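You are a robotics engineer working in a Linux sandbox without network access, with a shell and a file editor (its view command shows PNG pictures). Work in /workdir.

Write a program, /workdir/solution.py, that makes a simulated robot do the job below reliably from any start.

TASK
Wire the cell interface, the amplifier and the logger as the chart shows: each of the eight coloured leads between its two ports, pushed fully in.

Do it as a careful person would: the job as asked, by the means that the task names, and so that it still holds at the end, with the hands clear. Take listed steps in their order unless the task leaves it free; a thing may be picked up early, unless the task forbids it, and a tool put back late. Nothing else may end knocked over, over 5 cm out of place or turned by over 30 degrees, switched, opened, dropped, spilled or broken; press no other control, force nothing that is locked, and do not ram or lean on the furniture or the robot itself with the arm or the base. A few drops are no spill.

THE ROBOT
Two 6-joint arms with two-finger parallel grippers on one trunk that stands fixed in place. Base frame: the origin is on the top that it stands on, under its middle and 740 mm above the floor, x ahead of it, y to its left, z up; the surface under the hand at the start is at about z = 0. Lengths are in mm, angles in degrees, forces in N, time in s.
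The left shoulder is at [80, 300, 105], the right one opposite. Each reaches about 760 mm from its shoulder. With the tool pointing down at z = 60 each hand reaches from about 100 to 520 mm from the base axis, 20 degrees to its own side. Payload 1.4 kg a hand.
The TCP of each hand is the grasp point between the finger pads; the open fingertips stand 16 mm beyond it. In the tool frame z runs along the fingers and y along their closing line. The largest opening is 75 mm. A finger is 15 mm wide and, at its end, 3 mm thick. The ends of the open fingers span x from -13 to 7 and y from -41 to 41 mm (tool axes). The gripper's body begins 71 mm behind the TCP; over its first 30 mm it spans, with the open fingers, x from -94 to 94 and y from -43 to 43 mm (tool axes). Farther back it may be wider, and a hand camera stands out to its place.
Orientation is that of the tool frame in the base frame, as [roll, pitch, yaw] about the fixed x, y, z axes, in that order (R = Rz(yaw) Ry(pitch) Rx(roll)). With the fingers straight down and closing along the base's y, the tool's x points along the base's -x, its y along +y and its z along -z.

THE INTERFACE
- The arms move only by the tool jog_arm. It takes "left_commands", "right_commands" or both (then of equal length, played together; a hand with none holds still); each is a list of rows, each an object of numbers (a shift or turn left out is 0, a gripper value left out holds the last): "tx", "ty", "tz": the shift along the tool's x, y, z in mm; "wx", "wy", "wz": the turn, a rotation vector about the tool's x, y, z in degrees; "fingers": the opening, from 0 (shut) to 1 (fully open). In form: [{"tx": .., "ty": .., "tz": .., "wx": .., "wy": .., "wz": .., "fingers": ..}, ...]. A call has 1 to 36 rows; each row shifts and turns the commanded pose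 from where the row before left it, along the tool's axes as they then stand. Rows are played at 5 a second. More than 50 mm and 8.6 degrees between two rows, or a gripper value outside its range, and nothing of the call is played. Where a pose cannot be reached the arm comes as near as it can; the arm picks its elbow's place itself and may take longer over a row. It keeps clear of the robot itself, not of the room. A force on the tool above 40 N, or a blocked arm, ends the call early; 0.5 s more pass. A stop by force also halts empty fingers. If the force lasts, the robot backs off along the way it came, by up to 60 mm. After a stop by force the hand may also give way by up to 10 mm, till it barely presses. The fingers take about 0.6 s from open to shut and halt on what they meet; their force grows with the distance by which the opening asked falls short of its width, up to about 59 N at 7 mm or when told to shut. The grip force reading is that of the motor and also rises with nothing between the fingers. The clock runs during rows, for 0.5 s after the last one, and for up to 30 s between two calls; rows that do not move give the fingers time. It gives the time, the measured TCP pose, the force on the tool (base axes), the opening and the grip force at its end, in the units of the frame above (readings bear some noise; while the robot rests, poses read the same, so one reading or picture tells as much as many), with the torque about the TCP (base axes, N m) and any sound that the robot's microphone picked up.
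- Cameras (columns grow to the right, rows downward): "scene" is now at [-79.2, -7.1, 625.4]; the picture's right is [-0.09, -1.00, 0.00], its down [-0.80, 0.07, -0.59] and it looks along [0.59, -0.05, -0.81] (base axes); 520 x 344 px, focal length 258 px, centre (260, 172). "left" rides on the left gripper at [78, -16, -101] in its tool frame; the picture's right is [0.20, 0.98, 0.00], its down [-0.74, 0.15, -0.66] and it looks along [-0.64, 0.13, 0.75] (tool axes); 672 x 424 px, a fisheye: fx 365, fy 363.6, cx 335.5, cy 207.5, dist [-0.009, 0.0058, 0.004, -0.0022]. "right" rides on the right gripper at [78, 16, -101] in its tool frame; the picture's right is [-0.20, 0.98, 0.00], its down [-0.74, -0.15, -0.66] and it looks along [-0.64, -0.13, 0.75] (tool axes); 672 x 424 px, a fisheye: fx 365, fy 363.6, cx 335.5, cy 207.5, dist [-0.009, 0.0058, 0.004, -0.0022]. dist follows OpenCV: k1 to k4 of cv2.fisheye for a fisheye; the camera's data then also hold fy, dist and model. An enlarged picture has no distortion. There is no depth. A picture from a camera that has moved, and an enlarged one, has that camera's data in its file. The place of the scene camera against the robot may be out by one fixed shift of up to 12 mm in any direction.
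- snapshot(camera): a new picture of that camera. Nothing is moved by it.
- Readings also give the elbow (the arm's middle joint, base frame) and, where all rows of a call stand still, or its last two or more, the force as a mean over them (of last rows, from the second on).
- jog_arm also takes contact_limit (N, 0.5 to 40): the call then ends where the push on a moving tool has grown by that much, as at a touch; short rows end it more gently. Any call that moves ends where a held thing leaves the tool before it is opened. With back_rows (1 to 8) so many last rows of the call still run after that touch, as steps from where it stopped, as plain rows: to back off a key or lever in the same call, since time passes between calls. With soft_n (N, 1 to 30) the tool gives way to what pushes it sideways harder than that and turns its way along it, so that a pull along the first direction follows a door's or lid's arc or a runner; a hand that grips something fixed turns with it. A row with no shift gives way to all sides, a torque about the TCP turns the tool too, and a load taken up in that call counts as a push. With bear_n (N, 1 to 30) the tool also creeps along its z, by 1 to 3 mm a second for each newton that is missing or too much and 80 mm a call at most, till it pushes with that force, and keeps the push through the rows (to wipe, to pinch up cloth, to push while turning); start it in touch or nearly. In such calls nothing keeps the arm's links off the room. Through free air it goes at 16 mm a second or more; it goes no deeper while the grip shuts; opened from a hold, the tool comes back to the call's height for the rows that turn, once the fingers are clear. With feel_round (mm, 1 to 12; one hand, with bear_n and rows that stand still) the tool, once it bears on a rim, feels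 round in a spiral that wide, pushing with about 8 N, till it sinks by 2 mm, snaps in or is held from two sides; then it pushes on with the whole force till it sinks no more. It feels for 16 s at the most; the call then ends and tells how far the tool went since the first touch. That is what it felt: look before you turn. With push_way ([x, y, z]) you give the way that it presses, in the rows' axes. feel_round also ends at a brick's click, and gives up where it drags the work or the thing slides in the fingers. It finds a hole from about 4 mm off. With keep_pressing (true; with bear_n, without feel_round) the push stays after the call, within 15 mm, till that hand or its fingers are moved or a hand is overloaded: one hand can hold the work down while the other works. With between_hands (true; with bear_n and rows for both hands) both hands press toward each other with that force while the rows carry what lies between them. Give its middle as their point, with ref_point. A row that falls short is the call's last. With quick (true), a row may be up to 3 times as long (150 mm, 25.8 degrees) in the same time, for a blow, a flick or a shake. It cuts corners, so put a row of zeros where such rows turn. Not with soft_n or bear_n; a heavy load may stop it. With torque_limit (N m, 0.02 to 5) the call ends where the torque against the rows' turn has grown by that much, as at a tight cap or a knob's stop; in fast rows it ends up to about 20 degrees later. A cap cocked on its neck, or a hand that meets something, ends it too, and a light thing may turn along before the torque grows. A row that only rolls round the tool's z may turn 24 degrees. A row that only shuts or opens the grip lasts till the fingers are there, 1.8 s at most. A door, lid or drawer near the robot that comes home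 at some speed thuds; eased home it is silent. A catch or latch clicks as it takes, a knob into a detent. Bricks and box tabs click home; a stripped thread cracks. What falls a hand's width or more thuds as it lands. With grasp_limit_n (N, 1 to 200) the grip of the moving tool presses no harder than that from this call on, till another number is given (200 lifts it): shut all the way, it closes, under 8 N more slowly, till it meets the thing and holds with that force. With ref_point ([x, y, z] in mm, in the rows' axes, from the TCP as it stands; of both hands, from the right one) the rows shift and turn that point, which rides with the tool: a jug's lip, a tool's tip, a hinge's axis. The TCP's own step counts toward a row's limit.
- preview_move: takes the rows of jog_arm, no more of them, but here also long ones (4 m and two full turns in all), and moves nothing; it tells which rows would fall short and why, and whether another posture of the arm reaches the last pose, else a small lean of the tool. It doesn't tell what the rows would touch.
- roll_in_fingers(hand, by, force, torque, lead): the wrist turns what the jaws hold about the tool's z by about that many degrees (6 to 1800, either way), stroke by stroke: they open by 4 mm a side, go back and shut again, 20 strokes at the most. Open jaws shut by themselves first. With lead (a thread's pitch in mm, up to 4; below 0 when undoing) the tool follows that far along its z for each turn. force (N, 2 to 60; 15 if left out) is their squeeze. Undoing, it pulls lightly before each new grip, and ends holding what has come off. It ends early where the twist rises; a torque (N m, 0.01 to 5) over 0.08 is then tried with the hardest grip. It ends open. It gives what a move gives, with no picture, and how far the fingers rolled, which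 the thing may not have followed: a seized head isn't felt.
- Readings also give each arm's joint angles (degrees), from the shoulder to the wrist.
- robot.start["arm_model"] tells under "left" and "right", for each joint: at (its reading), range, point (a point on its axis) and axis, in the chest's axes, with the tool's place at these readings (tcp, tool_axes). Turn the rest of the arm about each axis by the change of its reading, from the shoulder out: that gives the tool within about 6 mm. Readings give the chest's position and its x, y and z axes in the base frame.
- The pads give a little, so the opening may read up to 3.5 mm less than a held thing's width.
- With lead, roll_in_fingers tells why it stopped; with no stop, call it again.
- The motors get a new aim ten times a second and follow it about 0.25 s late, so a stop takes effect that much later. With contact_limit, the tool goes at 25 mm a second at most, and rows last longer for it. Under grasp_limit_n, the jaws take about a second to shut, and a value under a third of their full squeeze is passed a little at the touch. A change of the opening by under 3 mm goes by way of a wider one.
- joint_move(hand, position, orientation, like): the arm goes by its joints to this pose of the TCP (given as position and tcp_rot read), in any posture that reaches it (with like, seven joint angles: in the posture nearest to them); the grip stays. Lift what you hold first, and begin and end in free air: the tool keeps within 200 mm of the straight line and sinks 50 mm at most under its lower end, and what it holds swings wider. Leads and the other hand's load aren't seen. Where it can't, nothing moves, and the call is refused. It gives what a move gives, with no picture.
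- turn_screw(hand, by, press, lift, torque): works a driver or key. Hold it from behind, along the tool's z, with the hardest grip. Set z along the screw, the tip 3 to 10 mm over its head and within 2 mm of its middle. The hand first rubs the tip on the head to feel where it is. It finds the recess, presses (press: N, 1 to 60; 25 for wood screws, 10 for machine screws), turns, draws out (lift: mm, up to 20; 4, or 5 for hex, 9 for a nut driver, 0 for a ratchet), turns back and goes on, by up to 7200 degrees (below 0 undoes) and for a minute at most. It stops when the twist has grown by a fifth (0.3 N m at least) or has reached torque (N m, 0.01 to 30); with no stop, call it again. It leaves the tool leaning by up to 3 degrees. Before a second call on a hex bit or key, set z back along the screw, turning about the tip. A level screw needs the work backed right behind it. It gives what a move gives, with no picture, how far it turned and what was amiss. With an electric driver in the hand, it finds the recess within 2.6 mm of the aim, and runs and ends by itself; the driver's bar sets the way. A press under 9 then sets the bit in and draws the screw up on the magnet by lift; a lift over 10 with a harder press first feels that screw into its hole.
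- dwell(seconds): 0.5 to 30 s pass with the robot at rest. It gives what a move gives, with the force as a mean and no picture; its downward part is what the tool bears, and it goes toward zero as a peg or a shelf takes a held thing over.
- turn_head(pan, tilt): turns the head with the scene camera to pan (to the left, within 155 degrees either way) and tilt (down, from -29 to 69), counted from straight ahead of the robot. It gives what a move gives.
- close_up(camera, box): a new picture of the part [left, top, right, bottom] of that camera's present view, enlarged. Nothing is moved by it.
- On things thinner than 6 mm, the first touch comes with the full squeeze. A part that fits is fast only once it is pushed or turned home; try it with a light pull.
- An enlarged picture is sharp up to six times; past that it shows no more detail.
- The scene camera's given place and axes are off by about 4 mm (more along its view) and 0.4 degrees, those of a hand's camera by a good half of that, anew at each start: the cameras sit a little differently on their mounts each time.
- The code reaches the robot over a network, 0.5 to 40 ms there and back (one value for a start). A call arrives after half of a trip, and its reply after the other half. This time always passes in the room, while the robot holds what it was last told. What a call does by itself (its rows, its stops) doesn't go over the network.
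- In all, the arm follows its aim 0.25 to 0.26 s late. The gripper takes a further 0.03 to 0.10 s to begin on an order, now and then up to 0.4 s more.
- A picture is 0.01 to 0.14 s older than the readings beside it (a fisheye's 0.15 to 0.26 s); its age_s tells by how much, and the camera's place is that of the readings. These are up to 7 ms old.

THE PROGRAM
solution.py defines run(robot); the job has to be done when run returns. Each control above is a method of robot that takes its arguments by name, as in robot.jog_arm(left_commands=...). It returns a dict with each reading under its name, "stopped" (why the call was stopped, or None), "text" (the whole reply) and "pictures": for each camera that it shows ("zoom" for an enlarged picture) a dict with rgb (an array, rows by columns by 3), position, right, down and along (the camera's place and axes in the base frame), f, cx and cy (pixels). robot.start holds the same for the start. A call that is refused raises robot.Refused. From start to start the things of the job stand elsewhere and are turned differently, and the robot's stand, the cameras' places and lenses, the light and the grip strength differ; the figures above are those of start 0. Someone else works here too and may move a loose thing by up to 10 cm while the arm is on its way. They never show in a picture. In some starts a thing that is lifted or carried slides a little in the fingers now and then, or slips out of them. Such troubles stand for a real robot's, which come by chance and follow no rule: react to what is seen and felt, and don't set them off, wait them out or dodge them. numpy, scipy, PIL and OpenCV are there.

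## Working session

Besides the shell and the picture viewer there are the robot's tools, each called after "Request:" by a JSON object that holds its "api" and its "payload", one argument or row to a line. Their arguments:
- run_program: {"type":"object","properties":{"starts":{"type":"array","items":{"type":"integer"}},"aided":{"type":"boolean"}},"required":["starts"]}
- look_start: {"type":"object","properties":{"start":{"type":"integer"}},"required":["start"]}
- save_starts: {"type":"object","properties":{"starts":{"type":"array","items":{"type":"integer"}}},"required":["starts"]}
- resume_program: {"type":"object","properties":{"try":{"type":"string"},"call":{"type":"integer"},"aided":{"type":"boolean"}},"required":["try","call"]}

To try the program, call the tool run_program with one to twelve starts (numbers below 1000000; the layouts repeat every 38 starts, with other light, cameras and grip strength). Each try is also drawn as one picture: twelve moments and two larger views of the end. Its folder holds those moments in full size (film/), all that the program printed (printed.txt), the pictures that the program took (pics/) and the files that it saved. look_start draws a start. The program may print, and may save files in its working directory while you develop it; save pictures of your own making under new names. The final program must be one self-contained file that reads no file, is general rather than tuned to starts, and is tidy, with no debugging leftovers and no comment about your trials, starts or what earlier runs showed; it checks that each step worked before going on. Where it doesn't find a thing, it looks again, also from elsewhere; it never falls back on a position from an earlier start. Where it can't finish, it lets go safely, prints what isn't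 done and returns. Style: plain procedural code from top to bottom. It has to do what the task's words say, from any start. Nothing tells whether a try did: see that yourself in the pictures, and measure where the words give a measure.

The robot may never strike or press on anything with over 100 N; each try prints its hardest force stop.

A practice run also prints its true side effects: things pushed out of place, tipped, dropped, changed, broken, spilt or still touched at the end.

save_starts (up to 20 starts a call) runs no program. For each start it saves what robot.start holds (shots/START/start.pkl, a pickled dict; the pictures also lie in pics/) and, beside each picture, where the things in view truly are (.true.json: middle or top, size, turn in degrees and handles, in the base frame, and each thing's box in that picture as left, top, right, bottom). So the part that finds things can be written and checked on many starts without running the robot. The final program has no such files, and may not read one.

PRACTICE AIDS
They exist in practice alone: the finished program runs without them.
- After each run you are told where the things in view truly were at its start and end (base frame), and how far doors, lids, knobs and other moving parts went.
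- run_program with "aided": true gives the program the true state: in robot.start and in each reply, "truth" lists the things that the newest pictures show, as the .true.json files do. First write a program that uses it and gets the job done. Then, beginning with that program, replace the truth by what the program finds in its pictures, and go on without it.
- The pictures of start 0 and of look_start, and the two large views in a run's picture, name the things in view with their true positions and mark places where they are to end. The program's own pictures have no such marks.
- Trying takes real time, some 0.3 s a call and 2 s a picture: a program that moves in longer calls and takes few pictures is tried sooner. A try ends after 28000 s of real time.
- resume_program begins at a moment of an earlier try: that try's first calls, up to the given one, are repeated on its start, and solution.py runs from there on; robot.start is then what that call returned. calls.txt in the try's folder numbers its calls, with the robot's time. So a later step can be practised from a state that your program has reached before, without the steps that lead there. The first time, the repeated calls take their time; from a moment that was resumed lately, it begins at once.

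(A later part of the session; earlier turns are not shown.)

```bash
cd /workdir; ls runs | tail -40; ls dev; for d in runs/015_*; do echo == $d; sed -n '/== step/,$p' $d/log.txt | grep -v '== step' | cut -c1-200 | head -70; done
```

```text
002_start1
004_start0
005_start0
006_start0
007_start0
008_start0
009_start0
010_start36
011_start0
011_start1
011_start10
011_start12
011_start15
011_start2
011_start22
011_start26
011_start33
011_start36
011_start37
011_start6
012_start0
012_start12
012_start36
013_start0
013_start12
013_start36
014_start36
015_start0
015_start1
015_start12
015_start2
015_start36
015_start6
build.sh
data.py
debug.py
dry.py
e1.py
e2.py
e3.py
e4.py
e5.py
e6.py
e7.py
e8.py
exp_common.py
fit0.py
h1.py
h2.py
h3.py
h4.py
h5.py
k1.py
k2.py
kin.py
mkresume.py
sheet.py
showlog.py
sub.py
t_cal.py
t_dim.py
t_pitch.py
t_plug.py
t_rack.py
t_rad.py
util.py
v.py
v2.py
vis0.py
== runs/015_start0
[41 t41]    -> s2 black [362.   2.] 72 right grasp 0 42 cost 559 port (1, 7) via [] cpu 6.6
[43 t53]   lying off [ 0.2 -1.6  0.9  0.1 -0.3 -0.6] score 0.61
[46 t58]   shut 12.9 off [-0.3 -1.1  0.7] z 7.9
[49 t62]   port (1, 7) off [-2.2 -0.2 -0.4 -0.3 -0.1 -0.3] share 1.00
[49 t62]   tip [-17.3  -2.8  16.3] rot [ 0.  -0.3  0.2] slip [ 1.1 -1.3 -0.4 -0.2] sh 0.61 1.00
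[51 t64]   tip [-6.2  1.2  1.4] rot [-0.1 -0.4  0.1] slip [-0.2  0.1  0.1 -0.1] sh 0.66 1.00
[53 t66]   tip [-7.6 -0.1  0.9] rot [ 0.7  0.3 -0.4] slip [-0.1  0.   0.   0.1] sh 0.65 0.66
[54 t70]   PUSH 20 snap 5s went [ 5.5 -0.5  2. ] F [-11.1  -0.7   5.5] it sank and bears again, or is held from two sides
[58 t74]   port (1, 7) off [-1.  -0.6 -0.9  0.1 -1.1 -0.2] share 0.88
[58 t74]   seated (1, 7) depth 12.51 score 0.67 [-0.1  0.1  1.5  1.5  0.5]
[68 t78]    -> s3 black [ 248. -366.] -57 right grasp 0 42 cost 3 port (2, 1) via [] cpu 1.5
[70 t84]   lying off [-0.7 -1.  -1.5 -0.5  0.2 -1.1] score 0.72
[73 t90]   shut 12.9 off [ 0.4  0.2 -0.5] z 5.5
[76 t94]   port (2, 1) off [-0.  -0.6 -0.9 -0.3 -0.   0.2] share 1.00
[76 t94]   tip [-23.7  -0.4  18.2] rot [-1.1 -0.2 -0.5] slip [ 0.4 -0.5 -0.4 -0.3] sh 0.63 1.00
[78 t96]   tip [-3.9 -0.7  1.9] rot [-0.3  0.  -0.2] slip [-0.1  0.   0.   0. ] sh 0.67 1.00
[80 t97]   tip [-3.6 -1.2  1.3] rot [-0.   0.1 -0.1] slip [ 0.1  0.  -0.   0. ] sh 0.64 1.00
[81 t112]   PUSH 20 NOSNAP 15s went [ 4.9 -0.6  5.1] F [-12.2  -0.1   4.1] it sank and bears again, or is held from two sides
[82 t112]   tip [11.   0.  -1.2] rot [ 1.  10.1 -0.4] slip [-0.1  0.   0.  -0.4] sh 0.61 1.00
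[83 t129]   PUSH 25 NOSNAP 17s went [ 3.9 -0.7 10.5] F [-12.4   0.4   3.1] None
[84 t129] >>> black lead: the panel is not seen well
[86 t134] >>> stopped: the right arm fell short
[86 t134] >>> not done: red, orange, yellow, green, blue, purple, white, black
[86 t134] end; real 168 s, cpu 25 s boxes [ 371.9  240.8    7.1  406.4   18.4    0.7  408.4 -266.4    0.9]
== runs/015_start1
[43 t43]    -> s2 blue [316. -76.] 96 right grasp 0 42 cost 532 port (1, 5) via [] cpu 3.4
[45 t52]   lying off [ 0.5 -0.1 -1.3  0.2 -0.3  2.2] score 0.72
[48 t57]   shut 12.7 off [0.1 0.2 0.8] z 5.7
[51 t62]   port (1, 5) off [-0.5  1.2  0.1  0.  -0.1  0.2] share 1.00
[51 t62]   tip [-24.2   0.1  15.3] rot [0.  1.1 0.2] slip [-1.7  0.1  1.1  0.9] sh 0.61 1.00
[53 t65]   tip [-4.3  1.7  1.6] rot [-0.2 -0.9 -0. ] slip [ 0.9 -0.2 -0.3 -0.8] sh 0.69 1.00
[55 t66]   tip [-2.8 -0.2 -0.1] rot [ 0.  -0.5 -0.1] slip [ 0.7 -0.2 -0.1 -0.1] sh 0.66 1.00
[56 t71]   PUSH 20 snap 5s went [ 6.6 -0.5  1.6] F [-11.3  -1.5   6. ] it sank and bears again, or is held from two sides
[60 t75]   port (1, 5) off [-0.  -0.8 -1.2 -0.2  0.2  0.1] share 1.00
[60 t75]   seated (1, 5) depth 13.40 score 0.70 [-0.3  0.1  0.7  0.5  1. ]
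[70 t79]    -> s3 blue [ 362. -431.] -66 right grasp 0 42 cost 1 port (0, 4) via [] cpu 0.7
[72 t85]   lying off [ 1.7 -2.  -1.2 -0.8 -0.4 -1.2] score 0.74
[75 t90]   shut 12.7 off [ 0.1  1.7 -0.7] z 5.8
[79 t101]   port (0, 4) off [1.2 0.5 3.5 0.4 0.4 0.1] share 1.00
[79 t101]   tip [-21.4   0.1  13.7] rot [-0.6 -1.  -0.7] slip [-0.5  1.5  0.3 -0.5] sh 0.64 1.00
[81 t103]   tip [-5.4 -1.1 -0.6] rot [ 0.1  0.1 -0.5] slip [-0.3 -0.   0.1 -0. ] sh 0.65 1.00
[82 t111]   PUSH 20 NOSNAP 8s went [ 7.5 -0.8  4.4] F [-11.1  -6.    4.8] it sank and bears again, or is held from two sides
[83 t111]   tip [6.6 0.1 0.1] rot [-1.7  6.9  3.3] slip [ 0.1 -0.   0.  -0.2] sh 0.64 1.00
[84 t111] TEXT ["right hand out of reach, approached as far as the arm can: row 2 (row 2: the arm can't take that pose from this posture; short by 0.0 mm and 0.0 degrees)"]
[84 t131]   PUSH 25 NOSNAP 20s went [ 3.4 -0.2  4.1] F [-12.7  -2.1   4.3] None
[85 t131]   tip [ 6.5  0.2 -0.3] rot [-4.9 15.7  4.7] slip [-0.1  0.   0.  -0.4] sh 0.64 1.00
[86 t131] TEXT ["right hand out of reach, approached as far as the arm can: row 2 (row 2: the arm can't take that pose from this posture; short by 0.0 mm and 0.0 degrees)"]
[86 t154]   PUSH 30 NOSNAP 23s went [ 1.5 -1.1  8.3] F [-13.1   0.8   0.2] None
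[87 t154] >>> blue lead: the panel is not seen well
[88 t154] TEXT ["right hand out of reach, approached as far as the arm can: row 1 (row 1: the arm can't take that pose from this posture; short by 8.0 mm and 6.0 degrees)"]
[89 t157] >>> stopped: the right arm fell short
[89 t157] >>> not done: red, orange, yellow, green, blue, purple, white, black
[89 t157] end; real 181 s, cpu 22 s boxes [ 418.3  232.1   -0.4  416.5    9.9   -0.2  413.7 -275.2   -0. ]
== runs/015_start12
[41 t41]    -> s2 black [177.  66.] 84 right grasp 0 42 cost 619 port (2, 1) via [] cpu 6.3
[43 t53]   lying off [ 1.6  3.1  0.9  0.2 -1.3  1. ] score 0.62
[46 t58]   shut 13.0 off [-0.1 -0.1  0.2] z 7.9
[49 t64]   port (2, 1) off [-0.9 -3.3 -0.1 -0.3 -0.7 -0.1] share 1.00
[49 t64]   tip [-21.7   4.2  16.7] rot [0.2 1.2 0.2] slip [-0.5 -0.3  2.   0.4] sh 0.68 1.00
[51 t66]   tip [-4.   1.3 -0.4] rot [ 0.4 -0.4 -0.4] slip [-0.  0.  0. -0.] sh 0.67 1.00
[52 t71]   PUSH 20 NOSNAP 5s went [11.7 -1.1  3.1] F [-10.8  -1.1   4.9] it sank and bears again, or is held from two sides
[53 t71]   tip [12.2 -0.  -0.4] rot [-0.6  4.8  0.6] slip [-0.2  0.   0.1 -0.2] sh 0.67 1.00
[54 t74]   PUSH 25 snap 4s went [ 2.  -0.6  1.8] F [-12.9  -0.1   7.7] it sank and bears again, or is held from two sides
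[58 t78]   port (2, 1) off [ 2.8 -4.8 -1.7 -0.2 -0.   0.2] share 0.98
[58 t78]   seated (2, 1) depth 12.12 score 0.68 [ 0.1 -0.1 -0.3  0.2 -0.2]
[68 t82]    -> s3 red [248.  94.] -84 left grasp 0 42 cost 724 port (1, 1) via [] cpu 10.2
[70 t98]   lying off [-1.6 -2.6  0.3 -0.4  0.4  0.4] score 0.66
[73 t103]   shut 12.7 off [-0.1 -0.8  0.2] z 7.3
[76 t108]   port (1, 1) off [-1.1 -0.7  0.8 -0.1  0.1 -0.2] share 1.00
[76 t108]   tip [-21.    0.5  16. ] rot [ 1.1  0.  -0.1] slip [ 0.8 -0.5  1.  -0.1] sh 0.65 1.00
[78 t110]   tip [-6.1 -1.3  0.6] rot [ 0.1  0.1 -0.2] slip [-0. -0.  0. -0.] sh 0.64 1.00
[79 t114]   PUSH 20 NOSNAP 4s went [6.6 0.5 1.6] F [-9.9  3.9  3.7] it sank and bears again, or is held from two sides
[80 t114]   tip [ 9.9 -0.1  0.2] rot [ 1.4  3.5 -1.7] slip [-1.1 -0.1  0.3 -0.4] sh 0.65 1.00
[81 t132]   PUSH 25 NOSNAP 18s went [2.7 0.2 2.7] F [-12.9   1.4   1.5] None
[82 t132]   tip [ 9.5 -0.3 -0.5] rot [ 5.1 10.1 -3. ] slip [-0.8 -0.1  0.3  0.3] sh 0.57 1.00
[83 t149]   PUSH 30 NOSNAP 17s went [ 1.9 -2.3  6.3] F [-14.5   4.8  -4. ] None
[84 t149] >>> red lead: the panel is not seen well
[86 t155] >>> stopped: the left arm fell short
[86 t155] >>> not done: red, orange, yellow, green, blue, purple, white, black
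[86 t155] end; real 192 s, cpu 35 s boxes [ 397.4  333.    -0.5  395.5  111.1   -0.1  395.6 -175.2    0.5]
== runs/015_start2
[37 t36]    -> s2 orange [ 324. -117.] 81 right grasp 0 42 cost 546 port (1, 0) via [] cpu 3.0
[39 t44]   lying off [ 0.3  2.6 -1.   0.2 -0.7  2.6] score 0.72
[42 t50]   shut 12.7 off [0.5 0.  0. ] z 6.0
[45 t55]   port (1, 0) off [-1.7  2.3  0.2  0.5 -0.1  0.2] share 1.00
[45 t55]   tip [-22.5  -3.2  18.5] rot [-0.3 -0.4  0.2] slip [-0.1 -1.2  1.4 -0.4] sh 0.72 1.00
[47 t57]   tip [-5.8  1.  -0.7] rot [-0.1 -0.1  0.1] slip [-0.2  0.1  0.1  0. ] sh 0.74 1.00
[48 t62]   PUSH 20 NOSNAP 6s went [ 8.8 -1.4  3.2] F [-10.5  -2.6   5.8] it sank and bears again, or is held from two sides
[49 t62]   tip [ 8.1 -0.2 -0.2] rot [-0.8  4.9  2.3] slip [-0.1  0.1 -0.   0.3] sh 0.71 1.00
[50 t80]   PUSH 25 NOSNAP 18s went [ 3.1 -2.2  5.6] F [-12.6   0.5   1.1] None
[51 t80]   tip [9.2 0.5 1.2] rot [ 2.7 11.   4.8] slip [-0.1  0.   0.1 -0.4] sh 0.65 0.49
[52 t97]   PUSH 30 NOSNAP 17s went [-0.7  2.9  0.4] F [-15.4   2.5  -6.5] None
[53 t97]   tip [3.9 1.4 1.4] rot [-5.6 10.8  3.2] slip [-0.7  0.1  0.2 -0.1] sh 0.69 0.83
[54 t99] >>> orange lead: the right arm fell short
[56 t103] >>> stopped: the right arm fell short
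[56 t103] >>> not done: red, orange, yellow, green, blue, purple, white, black
[56 t103] end; real 130 s, cpu 15 s boxes [ 406.7  135.1   -0.1  406.4  -86.6    0.   406.2 -372.7    0.3]
== runs/015_start36
[41 t42]    -> s2 red [360. 234.] -90 left grasp 0 42 cost 513 port (0, 0) via [] cpu 2.2
[43 t50]   lying off [-0.3  1.5  0.4 -0.7  0.1  0. ] score 0.70
[46 t55]   shut 12.8 off [-0.6 -0.3 -0.1] z 7.4
[49 t60]   port (0, 0) off [ 0.6  2.5 -0.2  0.5  0.7  0.3] share 1.00
[49 t60]   tip [-22.6  -2.5  14.8] rot [-1.  -0.7 -0.6] slip [ 0.4  0.8 -0.6 -0. ] sh 0.75 1.00
[51 t62]   tip [-5.5  0.8 -0.4] rot [-0.3  0.2 -0.2] slip [-0.1 -0.   0.  -0.1] sh 0.71 1.00
[52 t68]   PUSH 20 snap 6s went [13.6 -0.8  2.9] F [-10.5  -2.1   6.2] it sank and bears again, or is held from two sides
[56 t72]   port (0, 0) off [-1.   0.1  0.   0.3  0.8 -0. ] share 1.00
[56 t72]   seated (0, 0) depth 13.53 score 0.67 [-0.   0.1 -1.7  0.7  0.1]
[66 t76]    -> s3 red [354. 606.] 30 left grasp 0 42 cost 83 port (1, 1) via [] cpu 0.6
[68 t82]   lying off [-1.1 -0.6  0.8  1.   0.8 -0.3] score 0.74
[71 t87]   shut 12.8 off [-0.3 -0.6 -0.8] z 7.8
[74 t96]   port (1, 1) off [ 0.5 -0.  -0.  -0.3  0.4 -0.1] share 1.00
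[74 t96]   tip [-21.4   0.3  16.9] rot [ 0.7 -1.3  0.2] slip [ 2.6  0.8 -0.7 -0.5] sh 0.64 1.00
[76 t98]   tip [-5.5  0.5  0. ] rot [-0.1 -0.2 -0.2] slip [-0.  0.  0. -0.] sh 0.69 1.00
[77 t104]   PUSH 20 snap 6s went [13.1  0.7  3.1] F [-11.8   0.2   7. ] it sank and bears again, or is held from two sides
[81 t108]   port (1, 1) off [-1.1  0.1  0.6 -0.3  0.7 -0.2] share 1.00
[81 t108]   seated (1, 1) depth 13.24 score 0.68 [ 0.4  0.   1.5  0.2 -0.9]
[91 t112]    -> s4 black [272.  85.] 84 right grasp 0 42 cost 594 port (1, 7) via [] cpu 4.4
[93 t122]   lying off [ 3.  -0.3 -0.8 -0.3 -0.8 -0.1] score 0.61
[96 t128]   shut 13.0 off [0.7 0.6 0.3] z 6.2
[99 t132]   port (1, 7) off [ 4.4 -0.7 -0.8 -0.4  0.4  1.1] share 0.80
[99 t132]   tip [-27.5   2.8  15.8] rot [ 0.3  0.  -0.6] slip [-0.6  0.9  0.1  0.1] sh 0.66 0.80
[101 t134]   tip [-3.5 -0.1  1.4] rot [-0.2  0.4  0.4] slip [-0.2  0.   0.1 -0.2] sh 0.65 0.71
[102 t142]   PUSH 20 NOSNAP 8s went [ 5.  -1.   3.1] F [-13.   -3.3   5.8] it sank and bears again, or is held from two sides
[103 t142]   tip [ 5.1 -0.2  0.7] rot [-1.9  7.3  4.1] slip [-0.1  0.   0.  -0.1] sh 0.69 0.76
[104 t160]   PUSH 25 NOSNAP 18s went [ 1.1 -0.6  1.8] F [-13.4  -2.2  -0.5] None
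[105 t160]   tip [ 7.4  0.4 -0.1] rot [-4.8 10.3  5.5] slip [ 0.1  0.   0.  -0.4] sh 0.68 1.00
[106 t177]   PUSH 30 NOSNAP 17s went [-0.1  0.1  3.6] F [-15.2  -0.   -5.5] None
[107 t177]   tip [3.9 0.1 0.7] rot [-5.7 11.2  4.6] slip [-0.  0. -0.  0.] sh 0.71 0.83
[108 t179] >>> black lead: the right arm fell short
[110 t183] >>> stopped: the right arm fell short
[110 t183] >>> not done: orange, yellow, green, blue, purple, white, black
[110 t183] end; real 215 s, cpu 28 s boxes [419.3 430.2  -1.1 416.4 208.4  -0.9 411.4 -77.   -0.4]
== runs/015_start6
[41 t42]    -> s2 orange [ 308. -148.] 90 right grasp 0 42 cost 560 port (1, 0) via [[200.0, -38.0]] cpu 7.5
[43 t54]   lying off [-0.1  0.  -1.2  0.2 -0.3  1.2] score 0.74
[46 t60]   shut 12.8 off [ 0.5  1.3 -0.4] z 5.8
[49 t66]   port (1, 0) off [ 0.3  0.9  1.5  0.3 -0.1 -0.4] share 1.00
[49 t66]   tip [-23.9   2.4  16.2] rot [0.4 0.6 0.8] slip [-0.1  1.2 -0.5  0.6] sh 0.75 1.00
[51 t69]   tip [-4.6  0.8  1.1] rot [ 0.  -0.   0.1] slip [ 0.1 -0.   0.  -0.3] sh 0.76 1.00
[52 t83]   PUSH 20 NOSNAP 14s went [ 5.5 -0.4  4.1] F [-12.6  -2.2   3.1] it sank and bears again, or is held from two sides
[53 t83]   tip [ 9.2  0.1 -0.1] rot [-1.7  7.7  2.9] slip [ 0.1 -0.1 -0.  -0.3] sh 0.64 1.00
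[54 t100]   PUSH 25 NOSNAP 18s went [ 1.7 -1.   9. ] F [-12.9  -0.3  -1.3] None
[55 t100] >>> orange lead: the panel is not seen well
[57 t105] >>> stopped: the right arm fell short
[57 t105] >>> not done: red, orange, yellow, green, blue, purple, white, black
[57 t105] end; real 142 s, cpu 21 s boxes [ 389.3  187.1    3.4  413.   -38.1    0.1  411.7 -323.6    0.3]
```

```bash
cd /workdir; for f in e4 e5 e6 e7; do echo "#### $f"; cat dev/$f.py; done; for r in 008_start0 009_start0 010_start36; do echo "### $r"; cut -c1-220 runs/$r/printed.txt | tail -50; done
```

```text
#### e4
def run(robot):
    init(robot)
    go(robot,'right',tool_pose([280,-300,150],0,10))
    go(robot,'left',tool_pose([280,300,150],0,20))
    h='left'
    body=np.array([351,373.7,7.])
    s=go(robot,h,grasp_pose(body+[0,0,60],86,42),fingers=0.5); show(s,h)
    s=go(robot,h,grasp_pose(body+[0,0,20],86,42),line=True); show(s,h)
    keep('pre',zoom_at(robot,h,s,body,70),s)
    s=go(robot,h,grasp_pose(body+[0,0,-10],86,42),line=True,mm=3,contact_limit=5); show(s,h)
    CMD[h]=tcp(s,h)
    print(s['text'][:300])
    keep('down',zoom_at(robot,h,s,body,70),s)
    keep('down',scene_at(robot,body+[0,-60,30],40),s)
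    s=robot.jog_arm(left_commands=[{'fingers':0.0}]*3); show(s,h,'shut')
    keep('shut',zoom_at(robot,h,s,body,70),s)
    B=CMD[h].copy(); B[2,3]+=60
    s=go(robot,h,B,line=True); show(s,h)
    keep('up',zoom_at(robot,h,s,B[:3,3],70),s)
    s=go(robot,h,grasp_pose([325,222,60],6.4,42)); show(s,h)
    s=go(robot,h,grasp_pose([325,222,44],6.4,42),line=True); show(s,h)
    keep('front',zoom_at(robot,h,s,[345,224,50],110),s)
    r=robot.snapshot(camera='scene'); print(plugs(r,'red'))
    dump()
#### e5
def run(robot):
    init(robot)
    h='left'
    s=robot.start
    p=robot.snapshot(camera=h)['pictures'][h]
    X=inv(tcp(s,h))@cam(p)
    def look(s):
        return robot.close_up(camera=h,box=[215,60,455,300])['pictures']['zoom']
    p=look(s)
    Tp=held_fit(p,inv(X)@inv(grasp_pose([0,0,0],0,42,(0,0,13))))[0]
    G=X@Tp; print('G',vec(G))
    B,n=BOX['if']; P,N=rings(n,12.0)
    Tb,m=coarse(p,inv(cam(p))@B,n)
    Tb=edgefit(p,Tb,P,N,(10,6,4,3,2))[0]
    for goal in ((-45,0,-8),(-36,0,0),(-34,0,0),(-33,0,0)):
        W=cam(p)@Tb
        print('plug',vec(inv(Tb)@Tp),'tip',app(inv(Tb)@Tp,[29.7,0,0]))
        want=W@frame(p=goal)@inv(G)
        s=go(robot,h,CMD[h]@inv(tcp(s,h))@want,line=True,mm=4)
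        p=look(s)
        Tb,good,med,*_=edgefit(p,inv(cam(p))@W,P,N,(12,8,6,4,3,2),prior=(.01,.01,.01,1e4,1e4,1e4))
        print(good,med,'drift',vec(inv(W)@cam(p)@Tb))
        im=p['rgb'].copy(); draw(im,p,Tb,P); draw(im,p,Tp,HELD[0]); keep(str(goal),{'rgb':im},s)
    print('plug',vec(inv(Tb)@Tp),'tip',app(inv(Tb)@Tp,[29.7,0,0]))
    W=cam(p)@Tb
    for k in range(14):
        C=CMD[h].copy(); C[:3,3]+=2*W[:3,0]
        s=go(robot,h,C,line=True,mm=1)
        p=look(s)
        Tb=edgefit(p,inv(cam(p))@W,P,N,(12,8,6,4,3,2),prior=(.01,.01,.01,1e4,1e4,1e4))[0]
        Tp=edgefit(p,Tp,*HELD,(6,4,3,2,2),sig=1.2,thr=0.01,prior=(.01,.01,.01,1e6,10,1e6))[0]
        print(k,'read',app(inv(W)@tcp(s,h)@G,[29.7,0,0]),'seen',app(inv(Tb)@Tp,[29.7,0,0]),vec(inv(Tb)@Tp)[3:],'slip',vec(inv(G)@X@Tp),'F',s[h+'_ft_force'],[ (k,v) for k,v in s.items() if 'sound' in k or 'hear' in k])
        if s['stopped']: break
    print(s['text'])
    keep('in',p,s)
    s=robot.jog_arm(left_commands=[{'fingers':0.3}]*3)
    keep('open',look(s),s)
    C=CMD[h].copy(); C[:3,3]+=[-30,0,60]
    s=go(robot,h,C,line=True,mm=10)
    s=go(robot,h,tool_pose([250,420,150],40,20))
    keep('scene',scene_at(robot,[330,200,30],30),s)
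    r=robot.snapshot(camera='scene'); print(plugs(r,'red'))
    dump()
#### e6
import pickle
AIM={}
def read_pose(r,h): return pose(Rotation.from_euler('xyz',r[h+'_tcp_rot'],degrees=True).as_matrix(),r[h+'_position'])
def row(A,B): return dict(zip(('tx','ty','tz','wx','wy','wz'),map(float,to_vector(inverse(A)@B))))
def both(robot,goals,n):
    cmds={}
    for h,q1 in goals.items():
        q0=joints_for(h,AIM[h])
        Ts=[AIM[h]]+[forward(h,q0+(q1-q0)*k/n) for k in range(1,n+1)]
        cmds[h+'_commands']=[row(a,b) for a,b in zip(Ts,Ts[1:])]+[{'tx':0.}]*2
        AIM[h]=Ts[-1]
    r=robot.jog_arm(**cmds)
    if r['stopped'] or 'reach' in r['text'] or 'short' in r['text']: print(r['text'])
    return r
def run(robot):
    for h in SIDE: AIM[h]=read_pose(robot.start,h)
    both(robot,{h:joints_for(h,tool_pose([380,300*SIDE[h],190],0,20)) for h in SIDE},5)
    s=both(robot,{h:PARKED for h in SIDE},18)
    print(s['left_position'],s['left_joint angles'])
    robot.turn_head(pan=0,tilt=58)
    p=robot.snapshot(camera='scene')['pictures']['scene']
    c=pixels(p,apply(inverse(camera_pose(p)),[[560,0,0],[20,0,0]]))
    zoom=3.5
    w,hh=520/zoom,344/zoom
    tiles=[];truth={}
    y0=(c[0,1]+c[1,1])/2-hh
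    for j in range(2):
        for i in range(4):
            x=min(max(i*(520-w)/3,0),520-w); y=y0+j*(hh-2)
            r=robot.close_up(camera='scene',box=[x,y,x+w,y+hh])
            tiles.append(r['pictures']['zoom'])
            for t in r.get('truth',[]):
                if 'plug' in t['name']: truth[(t['name'],tuple(t['centre']))]=t
    print(c,len(truth),[(t['f'],t['cx'],t['cy']) for t in tiles])
    hands={h:robot.close_up(camera=h,box=[190,60,480,260])['pictures']['zoom'] for h in SIDE}
    pickle.dump(dict(p=p,tiles=tiles,truth=list(truth.values()),hands=hands,s=s),open('survey.pkl','wb'))
#### e7
import pickle
AIM={}
def read_pose(r,h): return pose(Rotation.from_euler('xyz',r[h+'_tcp_rot'],degrees=True).as_matrix(),r[h+'_position'])
def row(A,B): return dict(zip(('tx','ty','tz','wx','wy','wz'),map(float,to_vector(inverse(A)@B))))
def both(robot,goals,n):
    cmds={}
    for h,q1 in goals.items():
        q0=joints_for(h,AIM[h])
        Ts=[AIM[h]]+[forward(h,q0+(q1-q0)*k/n) for k in range(1,n+1)]
        cmds[h+'_commands']=[row(a,b) for a,b in zip(Ts,Ts[1:])]+[{'tx':0.}]*2
        AIM[h]=Ts[-1]
    r=robot.jog_arm(**cmds)
    if r['stopped'] or 'reach' in r['text'] or 'short' in r['text']: print(r['text'])
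    return r
def scene_mosaic(robot, corners, focus=900):
    whole = robot.snapshot(camera='scene')['pictures']['scene']
    size, zoom = np.array(whole['rgb'].shape[1::-1]), focus / whole['f']
    at = pixels(whole, apply(inverse(camera_pose(whole)), corners)) * zoom
    last = np.floor(size * zoom - size)
    low, high = np.clip(at.min(0).round(), 0, last), np.clip(at.max(0).round() - size, 0, last)
    high = np.maximum(low, high)
    steps = [np.linspace(a, b, int(np.ceil((b - a) / n)) + 1).round() for a, b, n in zip(low, high, size)]
    rgb = np.zeros((*(high - low + size).astype(int)[::-1], 3), np.uint8)
    tiles = []
    for top in steps[1]:
        for left in steps[0]:
            box = np.array([left, top, left + size[0], top + size[1]]) / zoom
            r=robot.close_up(camera='scene', box=box.tolist())
            for t in r.get('truth',[]):
                if 'plug' in t['name']: TRUTH[(t['name'],tuple(t['centre']))]=t
            tiles.append(r['pictures']['zoom'])
            u, v = int(left - low[0]), int(top - low[1])
            rgb[v:v + size[1], u:u + size[0]] = tiles[-1]['rgb']
            OFF.append((round(tiles[-1]['cx']+u,1),round(tiles[-1]['cy']+v,1),tiles[-1]['f']))
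    return dict(tiles[0], rgb=rgb), whole
TRUTH={};OFF=[]
def run(robot):
    for h in SIDE: AIM[h]=read_pose(robot.start,h)
    both(robot,{h:joints_for(h,tool_pose([380,300*SIDE[h],190],0,20)) for h in SIDE},5)
    s=both(robot,{h:PARKED for h in SIDE},19)
    robot.turn_head(pan=0,tilt=60)
    m,p=scene_mosaic(robot,[[x,y,z] for x,z in ((25,0),(500,90)) for y in (-750,750)])
    print(len(OFF),set(OFF))
    hands={h:robot.close_up(camera=h,box=[190,60,480,260])['pictures']['zoom'] for h in SIDE}
    pickle.dump(dict(p=p,m=m,truth=list(TRUTH.values()),hands=hands,s=s),open('survey.pkl','wb'))
### 008_start0
 left t 6.6 p [350.1 368.3  72.7] err [-0.53 -0.06 -0.25] [-0.29  0.17 -0.07] dq [ 0.14 -0.05  0.02  0.01  0.3   0.27] F [0.8, 0.1, 1.2] w 38.0 0.0
 left t 7.9 p [347.8 367.3  32.2] err [-2.83 -1.06 -0.75] [-0.28  0.24 -0.1 ] dq [-0.08 -0.38  0.52  0.08  0.29  0.02] F [-1.0, 0.3, 2.0] w 38.0 0.1
STOP stopped in row 6 (left hand): the force on the tool changed by as much as was asked; the commanded pose now lies on the row's line, as far along as the tool got
 left t 9.7 p [350.1 368.1  21.5] err [-0.53 -0.26 18.55] [-0.09  0.08 -0.03] dq [-0.   -2.21 -2.24  4.5   0.1   0.04] F [-1.6, 0.0, 0.4] w 38.0 0.1
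t: 9.7
left_position: [350.1, 368.1, 21.5]
left_tcp_rot: [179.9, 41.9, -94.1]
left_ft_force: [-1.6, 0.0, 0.4]
left_wrist_torque: [0.02, 0.02, 0.01]
left_gripper_width: 38.0
left_finger_force: 0.1
left_joint angles: [2.0, 8.6, 0.0, 122.9, 46.8, 131.8, 87.3]
left_elbow: [118.9, 298.0, 366.1]
right_pos
shut left t 11.0 p [350.2 368.2  21.7] err [0.1 0.1 0.2] [0. 0. 0.] dq [ 0.02 -0.01 -0.04  0.03  0.    0.03] F [-0.8, -0.3, -0.3] w 12.9 58.7
 left t 12.3 p [351.7 368.9  81.2] err [ 1.6  0.8 -0.3] [0.01 0.07 0.07] dq [ 0.17  0.41 -0.37 -0.06  0.    0.14] F [0.5, -0.7, -1.6] w 12.9 58.8
 left t 15.7 p [320.4 223.   64.7] err [ 0.72  1.6  -1.25] [0.  0.  0.1] dq [ 0.46  0.08  0.27 -0.46  0.22  0.31] F [2.1, -0.4, 0.8] w 12.9 58.9
 left t 16.6 p [319.5 222.8  47.8] err [-0.18  1.4  -2.15] [0.13 0.22 0.13] dq [ 0.28  0.23  0.28 -0.31  0.07  0.14] F [-2.1, 2.8, -1.7] w 12.9 59.0
[([331.0, 228.0, 30.0], 90), ([336.0, -16.0, 7.0], 90)]
### 009_start0
G [   3.46   -3.18   13.06    0.11 -140.34    0.18]
plug [-51.86  -0.71 -12.77   1.82  -0.81  -3.45] tip [-22.21  -2.5  -12.38]
62 0.2048603263002775 drift [ 0.77  0.2   0.33 -0.06  0.3   0.37]
plug [-43.92  -0.38  -7.64   0.24  -0.84  -0.85] tip [-14.23  -0.82  -7.21]
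72 0.20956942628083652 drift [ 0.55 -0.04 -0.29  0.06 -0.15 -0.18]
plug [-37.65  -0.6    1.96  -0.38   0.35   0.46] tip [-7.94 -0.36  1.77]
67 0.11224342603640025 drift [ 0.77  0.17 -0.38 -0.15 -0.56 -1.59]
plug [-36.    -0.71   0.72   0.33   0.96   1.65] tip [-6.31  0.15  0.22]
66 0.10267727890686729 drift [-0.24 -0.48 -0.1  -0.08 -0.57  0.2 ]
plug [-31.17   0.04   0.68   0.16   0.38  -0.04] tip [-1.47  0.02  0.48]
0 read [-0.82  0.02 -0.36] seen [-1.58 -0.37 -0.07] [ 0.31  0.35 -0.24] slip [-1.61 -0.3   0.4   0.27  0.17 -0.04] F [-1.4, 0.2, -1.1] []
1 read [1.79 0.51 0.19] seen [ 2.04 -0.09  0.35] [0.62 0.21 0.04] slip [ 0.04 -0.02 -0.02  0.52 -0.05 -0.07] F [-3.4, -0.4, -1.0] []
2 read [2.25 0.56 0.18] seen [ 2.17 -0.1   0.33] [0.88 0.35 0.22] slip [ 0.15 -0.04 -0.06  0.74  0.04 -0.13] F [-3.1, 0.1, -1.2] []
3 read [ 3.03  0.61 -0.22] seen [ 3.62 -0.14  0.12] [ 1.07  0.63 -0.33] slip [ 0.3  -0.03 -0.1   0.92  0.03 -0.14] F [-6.2, -0.2, 3.5] []
4 read [ 4.01  0.68 -0.29] seen [ 4.13 -0.07  0.19] [ 1.2   0.71 -0.09] slip [ 0.33 -0.03 -0.11  0.98  0.02 -0.14] F [-6.8, -0.8, 2.6] []
5 read [ 6.36  0.79 -0.23] seen [ 6.12 -0.09  0.2 ] [ 1.11  0.84 -0.28] slip [ 0.28 -0.04 -0.09  1.03  0.07 -0.16] F [0.2, -3.5, 3.0] []
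6 read [ 7.39  0.76 -0.46] seen [ 8.06 -0.21  0.11] [ 0.89  1.11 -1.47] slip [ 0.3  -0.05 -0.11  1.01  0.01 -0.14] F [-9.0, -0.6, 4.9] []
7 read [ 7.92  1.28 -0.8 ] seen [ 8.14 -0.09  0.18] [ 0.96  1.24 -0.95] slip [ 0.26 -0.04 -0.09  1.    0.04 -0.12] F [-10.1, -1.2, 7.5] []
8 read [ 8.67  1.26 -1.16] seen [ 8.32 -0.04  0.14] [ 1.1   1.56 -0.69] slip [ 0.2  -0.06 -0.07  1.04  0.08 -0.11] F [-11.6, -1.2, 9.7] []
9 read [ 9.09  1.03 -1.12] seen [ 8.75 -0.01  0.19] [ 1.29  1.63 -0.67] slip [ 0.29 -0.04 -0.1   1.04  0.02 -0.09] F [-11.2, 1.2, 9.0] []
10 read [ 9.53  1.36 -2.07] seen [6.17 0.55 0.59] [0.97 0.7  1.54] slip [ 0.26 -0.04 -0.08  1.07 -0.05 -0.07] F [-16.0, -0.4, 13.6] []
11 read [11.41  1.26 -1.86] seen [10.37  0.01  0.17] [ 0.92  2.09 -0.86] slip [ 0.3  -0.05 -0.1   1.08 -0.1  -0.06] F [-13.3, 0.6, 13.2] []
12 read [13.26  1.09 -2.32] seen [12.81  0.    0.12] [ 1.12  1.95 -0.67] slip [ 0.31 -0.04 -0.09  1.03 -0.19 -0.02] F [-14.6, 0.1, 14.1] [('heard', 'snap')]
13 read [13.06  1.59 -3.79] seen [14.34  0.84 -3.44] [ 1.03  2.98 -2.78] slip [ 0.22 -0.04 -0.04  0.95 -0.26 -0.  ] F [-16.4, -1.1, 14.2] []
t: 39.2
left_position: [356.0, 232.5, 58.8]
left_tcp_rot: [-178.0, 38.7, -170.8]
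left_ft_force: [-16.4, -1.1, 14.2]
left_wrist_torque: [0.07, -0.43, 0.05]
left_gripper_width: 12.9
left_finger_force: 59.3
left_joint angles: [17.8, -13.8, 0.0, 137.4, 20.2, 104.7, 21.6]
left_elbow: [18.9, 312.8, 360.9]
right_position: [277.2, -300.4, 149.5]
right_tcp_rot: [-180.0, 9.7, 179.9]
right_ft_force: [1.1, 0.9, 0.6]
right_wrist_torque: [0.01, -0.02, -0.01]
right_gripper_width: 74.9
right_finger_force: 0.1
right_joint angles: [-0.2, -11.0, 0.0, 108.1, 73.2, 90.0, 0.0]
right_elbow: [30.0, -300.0, 364.1]
left joints allow a turn about the tool's z of: [150.0, -100.0]
chest position: [0.0, 0.0, 104.9]
chest axes: [[1.0, 0.0, 0.0002], [0.0, 1.0, 0.0001], [-0.0002, -0.0001, 1.0]]
head pan, tilt: [-5.1, 53.8]
[([366.0, 234.0, 42.0], 90), ([336.0, -16.0, 7.0], 90)]
### 010_start36
[186.1, 299.9, 406.3] [-1.0, -54.7, 0.0, 90.1, 64.8, 89.2, 0.0]
[[260.24672807 118.59479373]
 [260.0903732  260.6253284 ]] 10 [(747.5, 909.8, 282.4), (747.5, 476.6, 282.4), (747.5, 43.4, 282.4), (747.5, -389.8, 282.4), (747.5, 909.8, -54.6), (747.5, 476.6, -54.6), (747.5, 43.4, -54.6), (747.5, -389.8, -54.6)]
```

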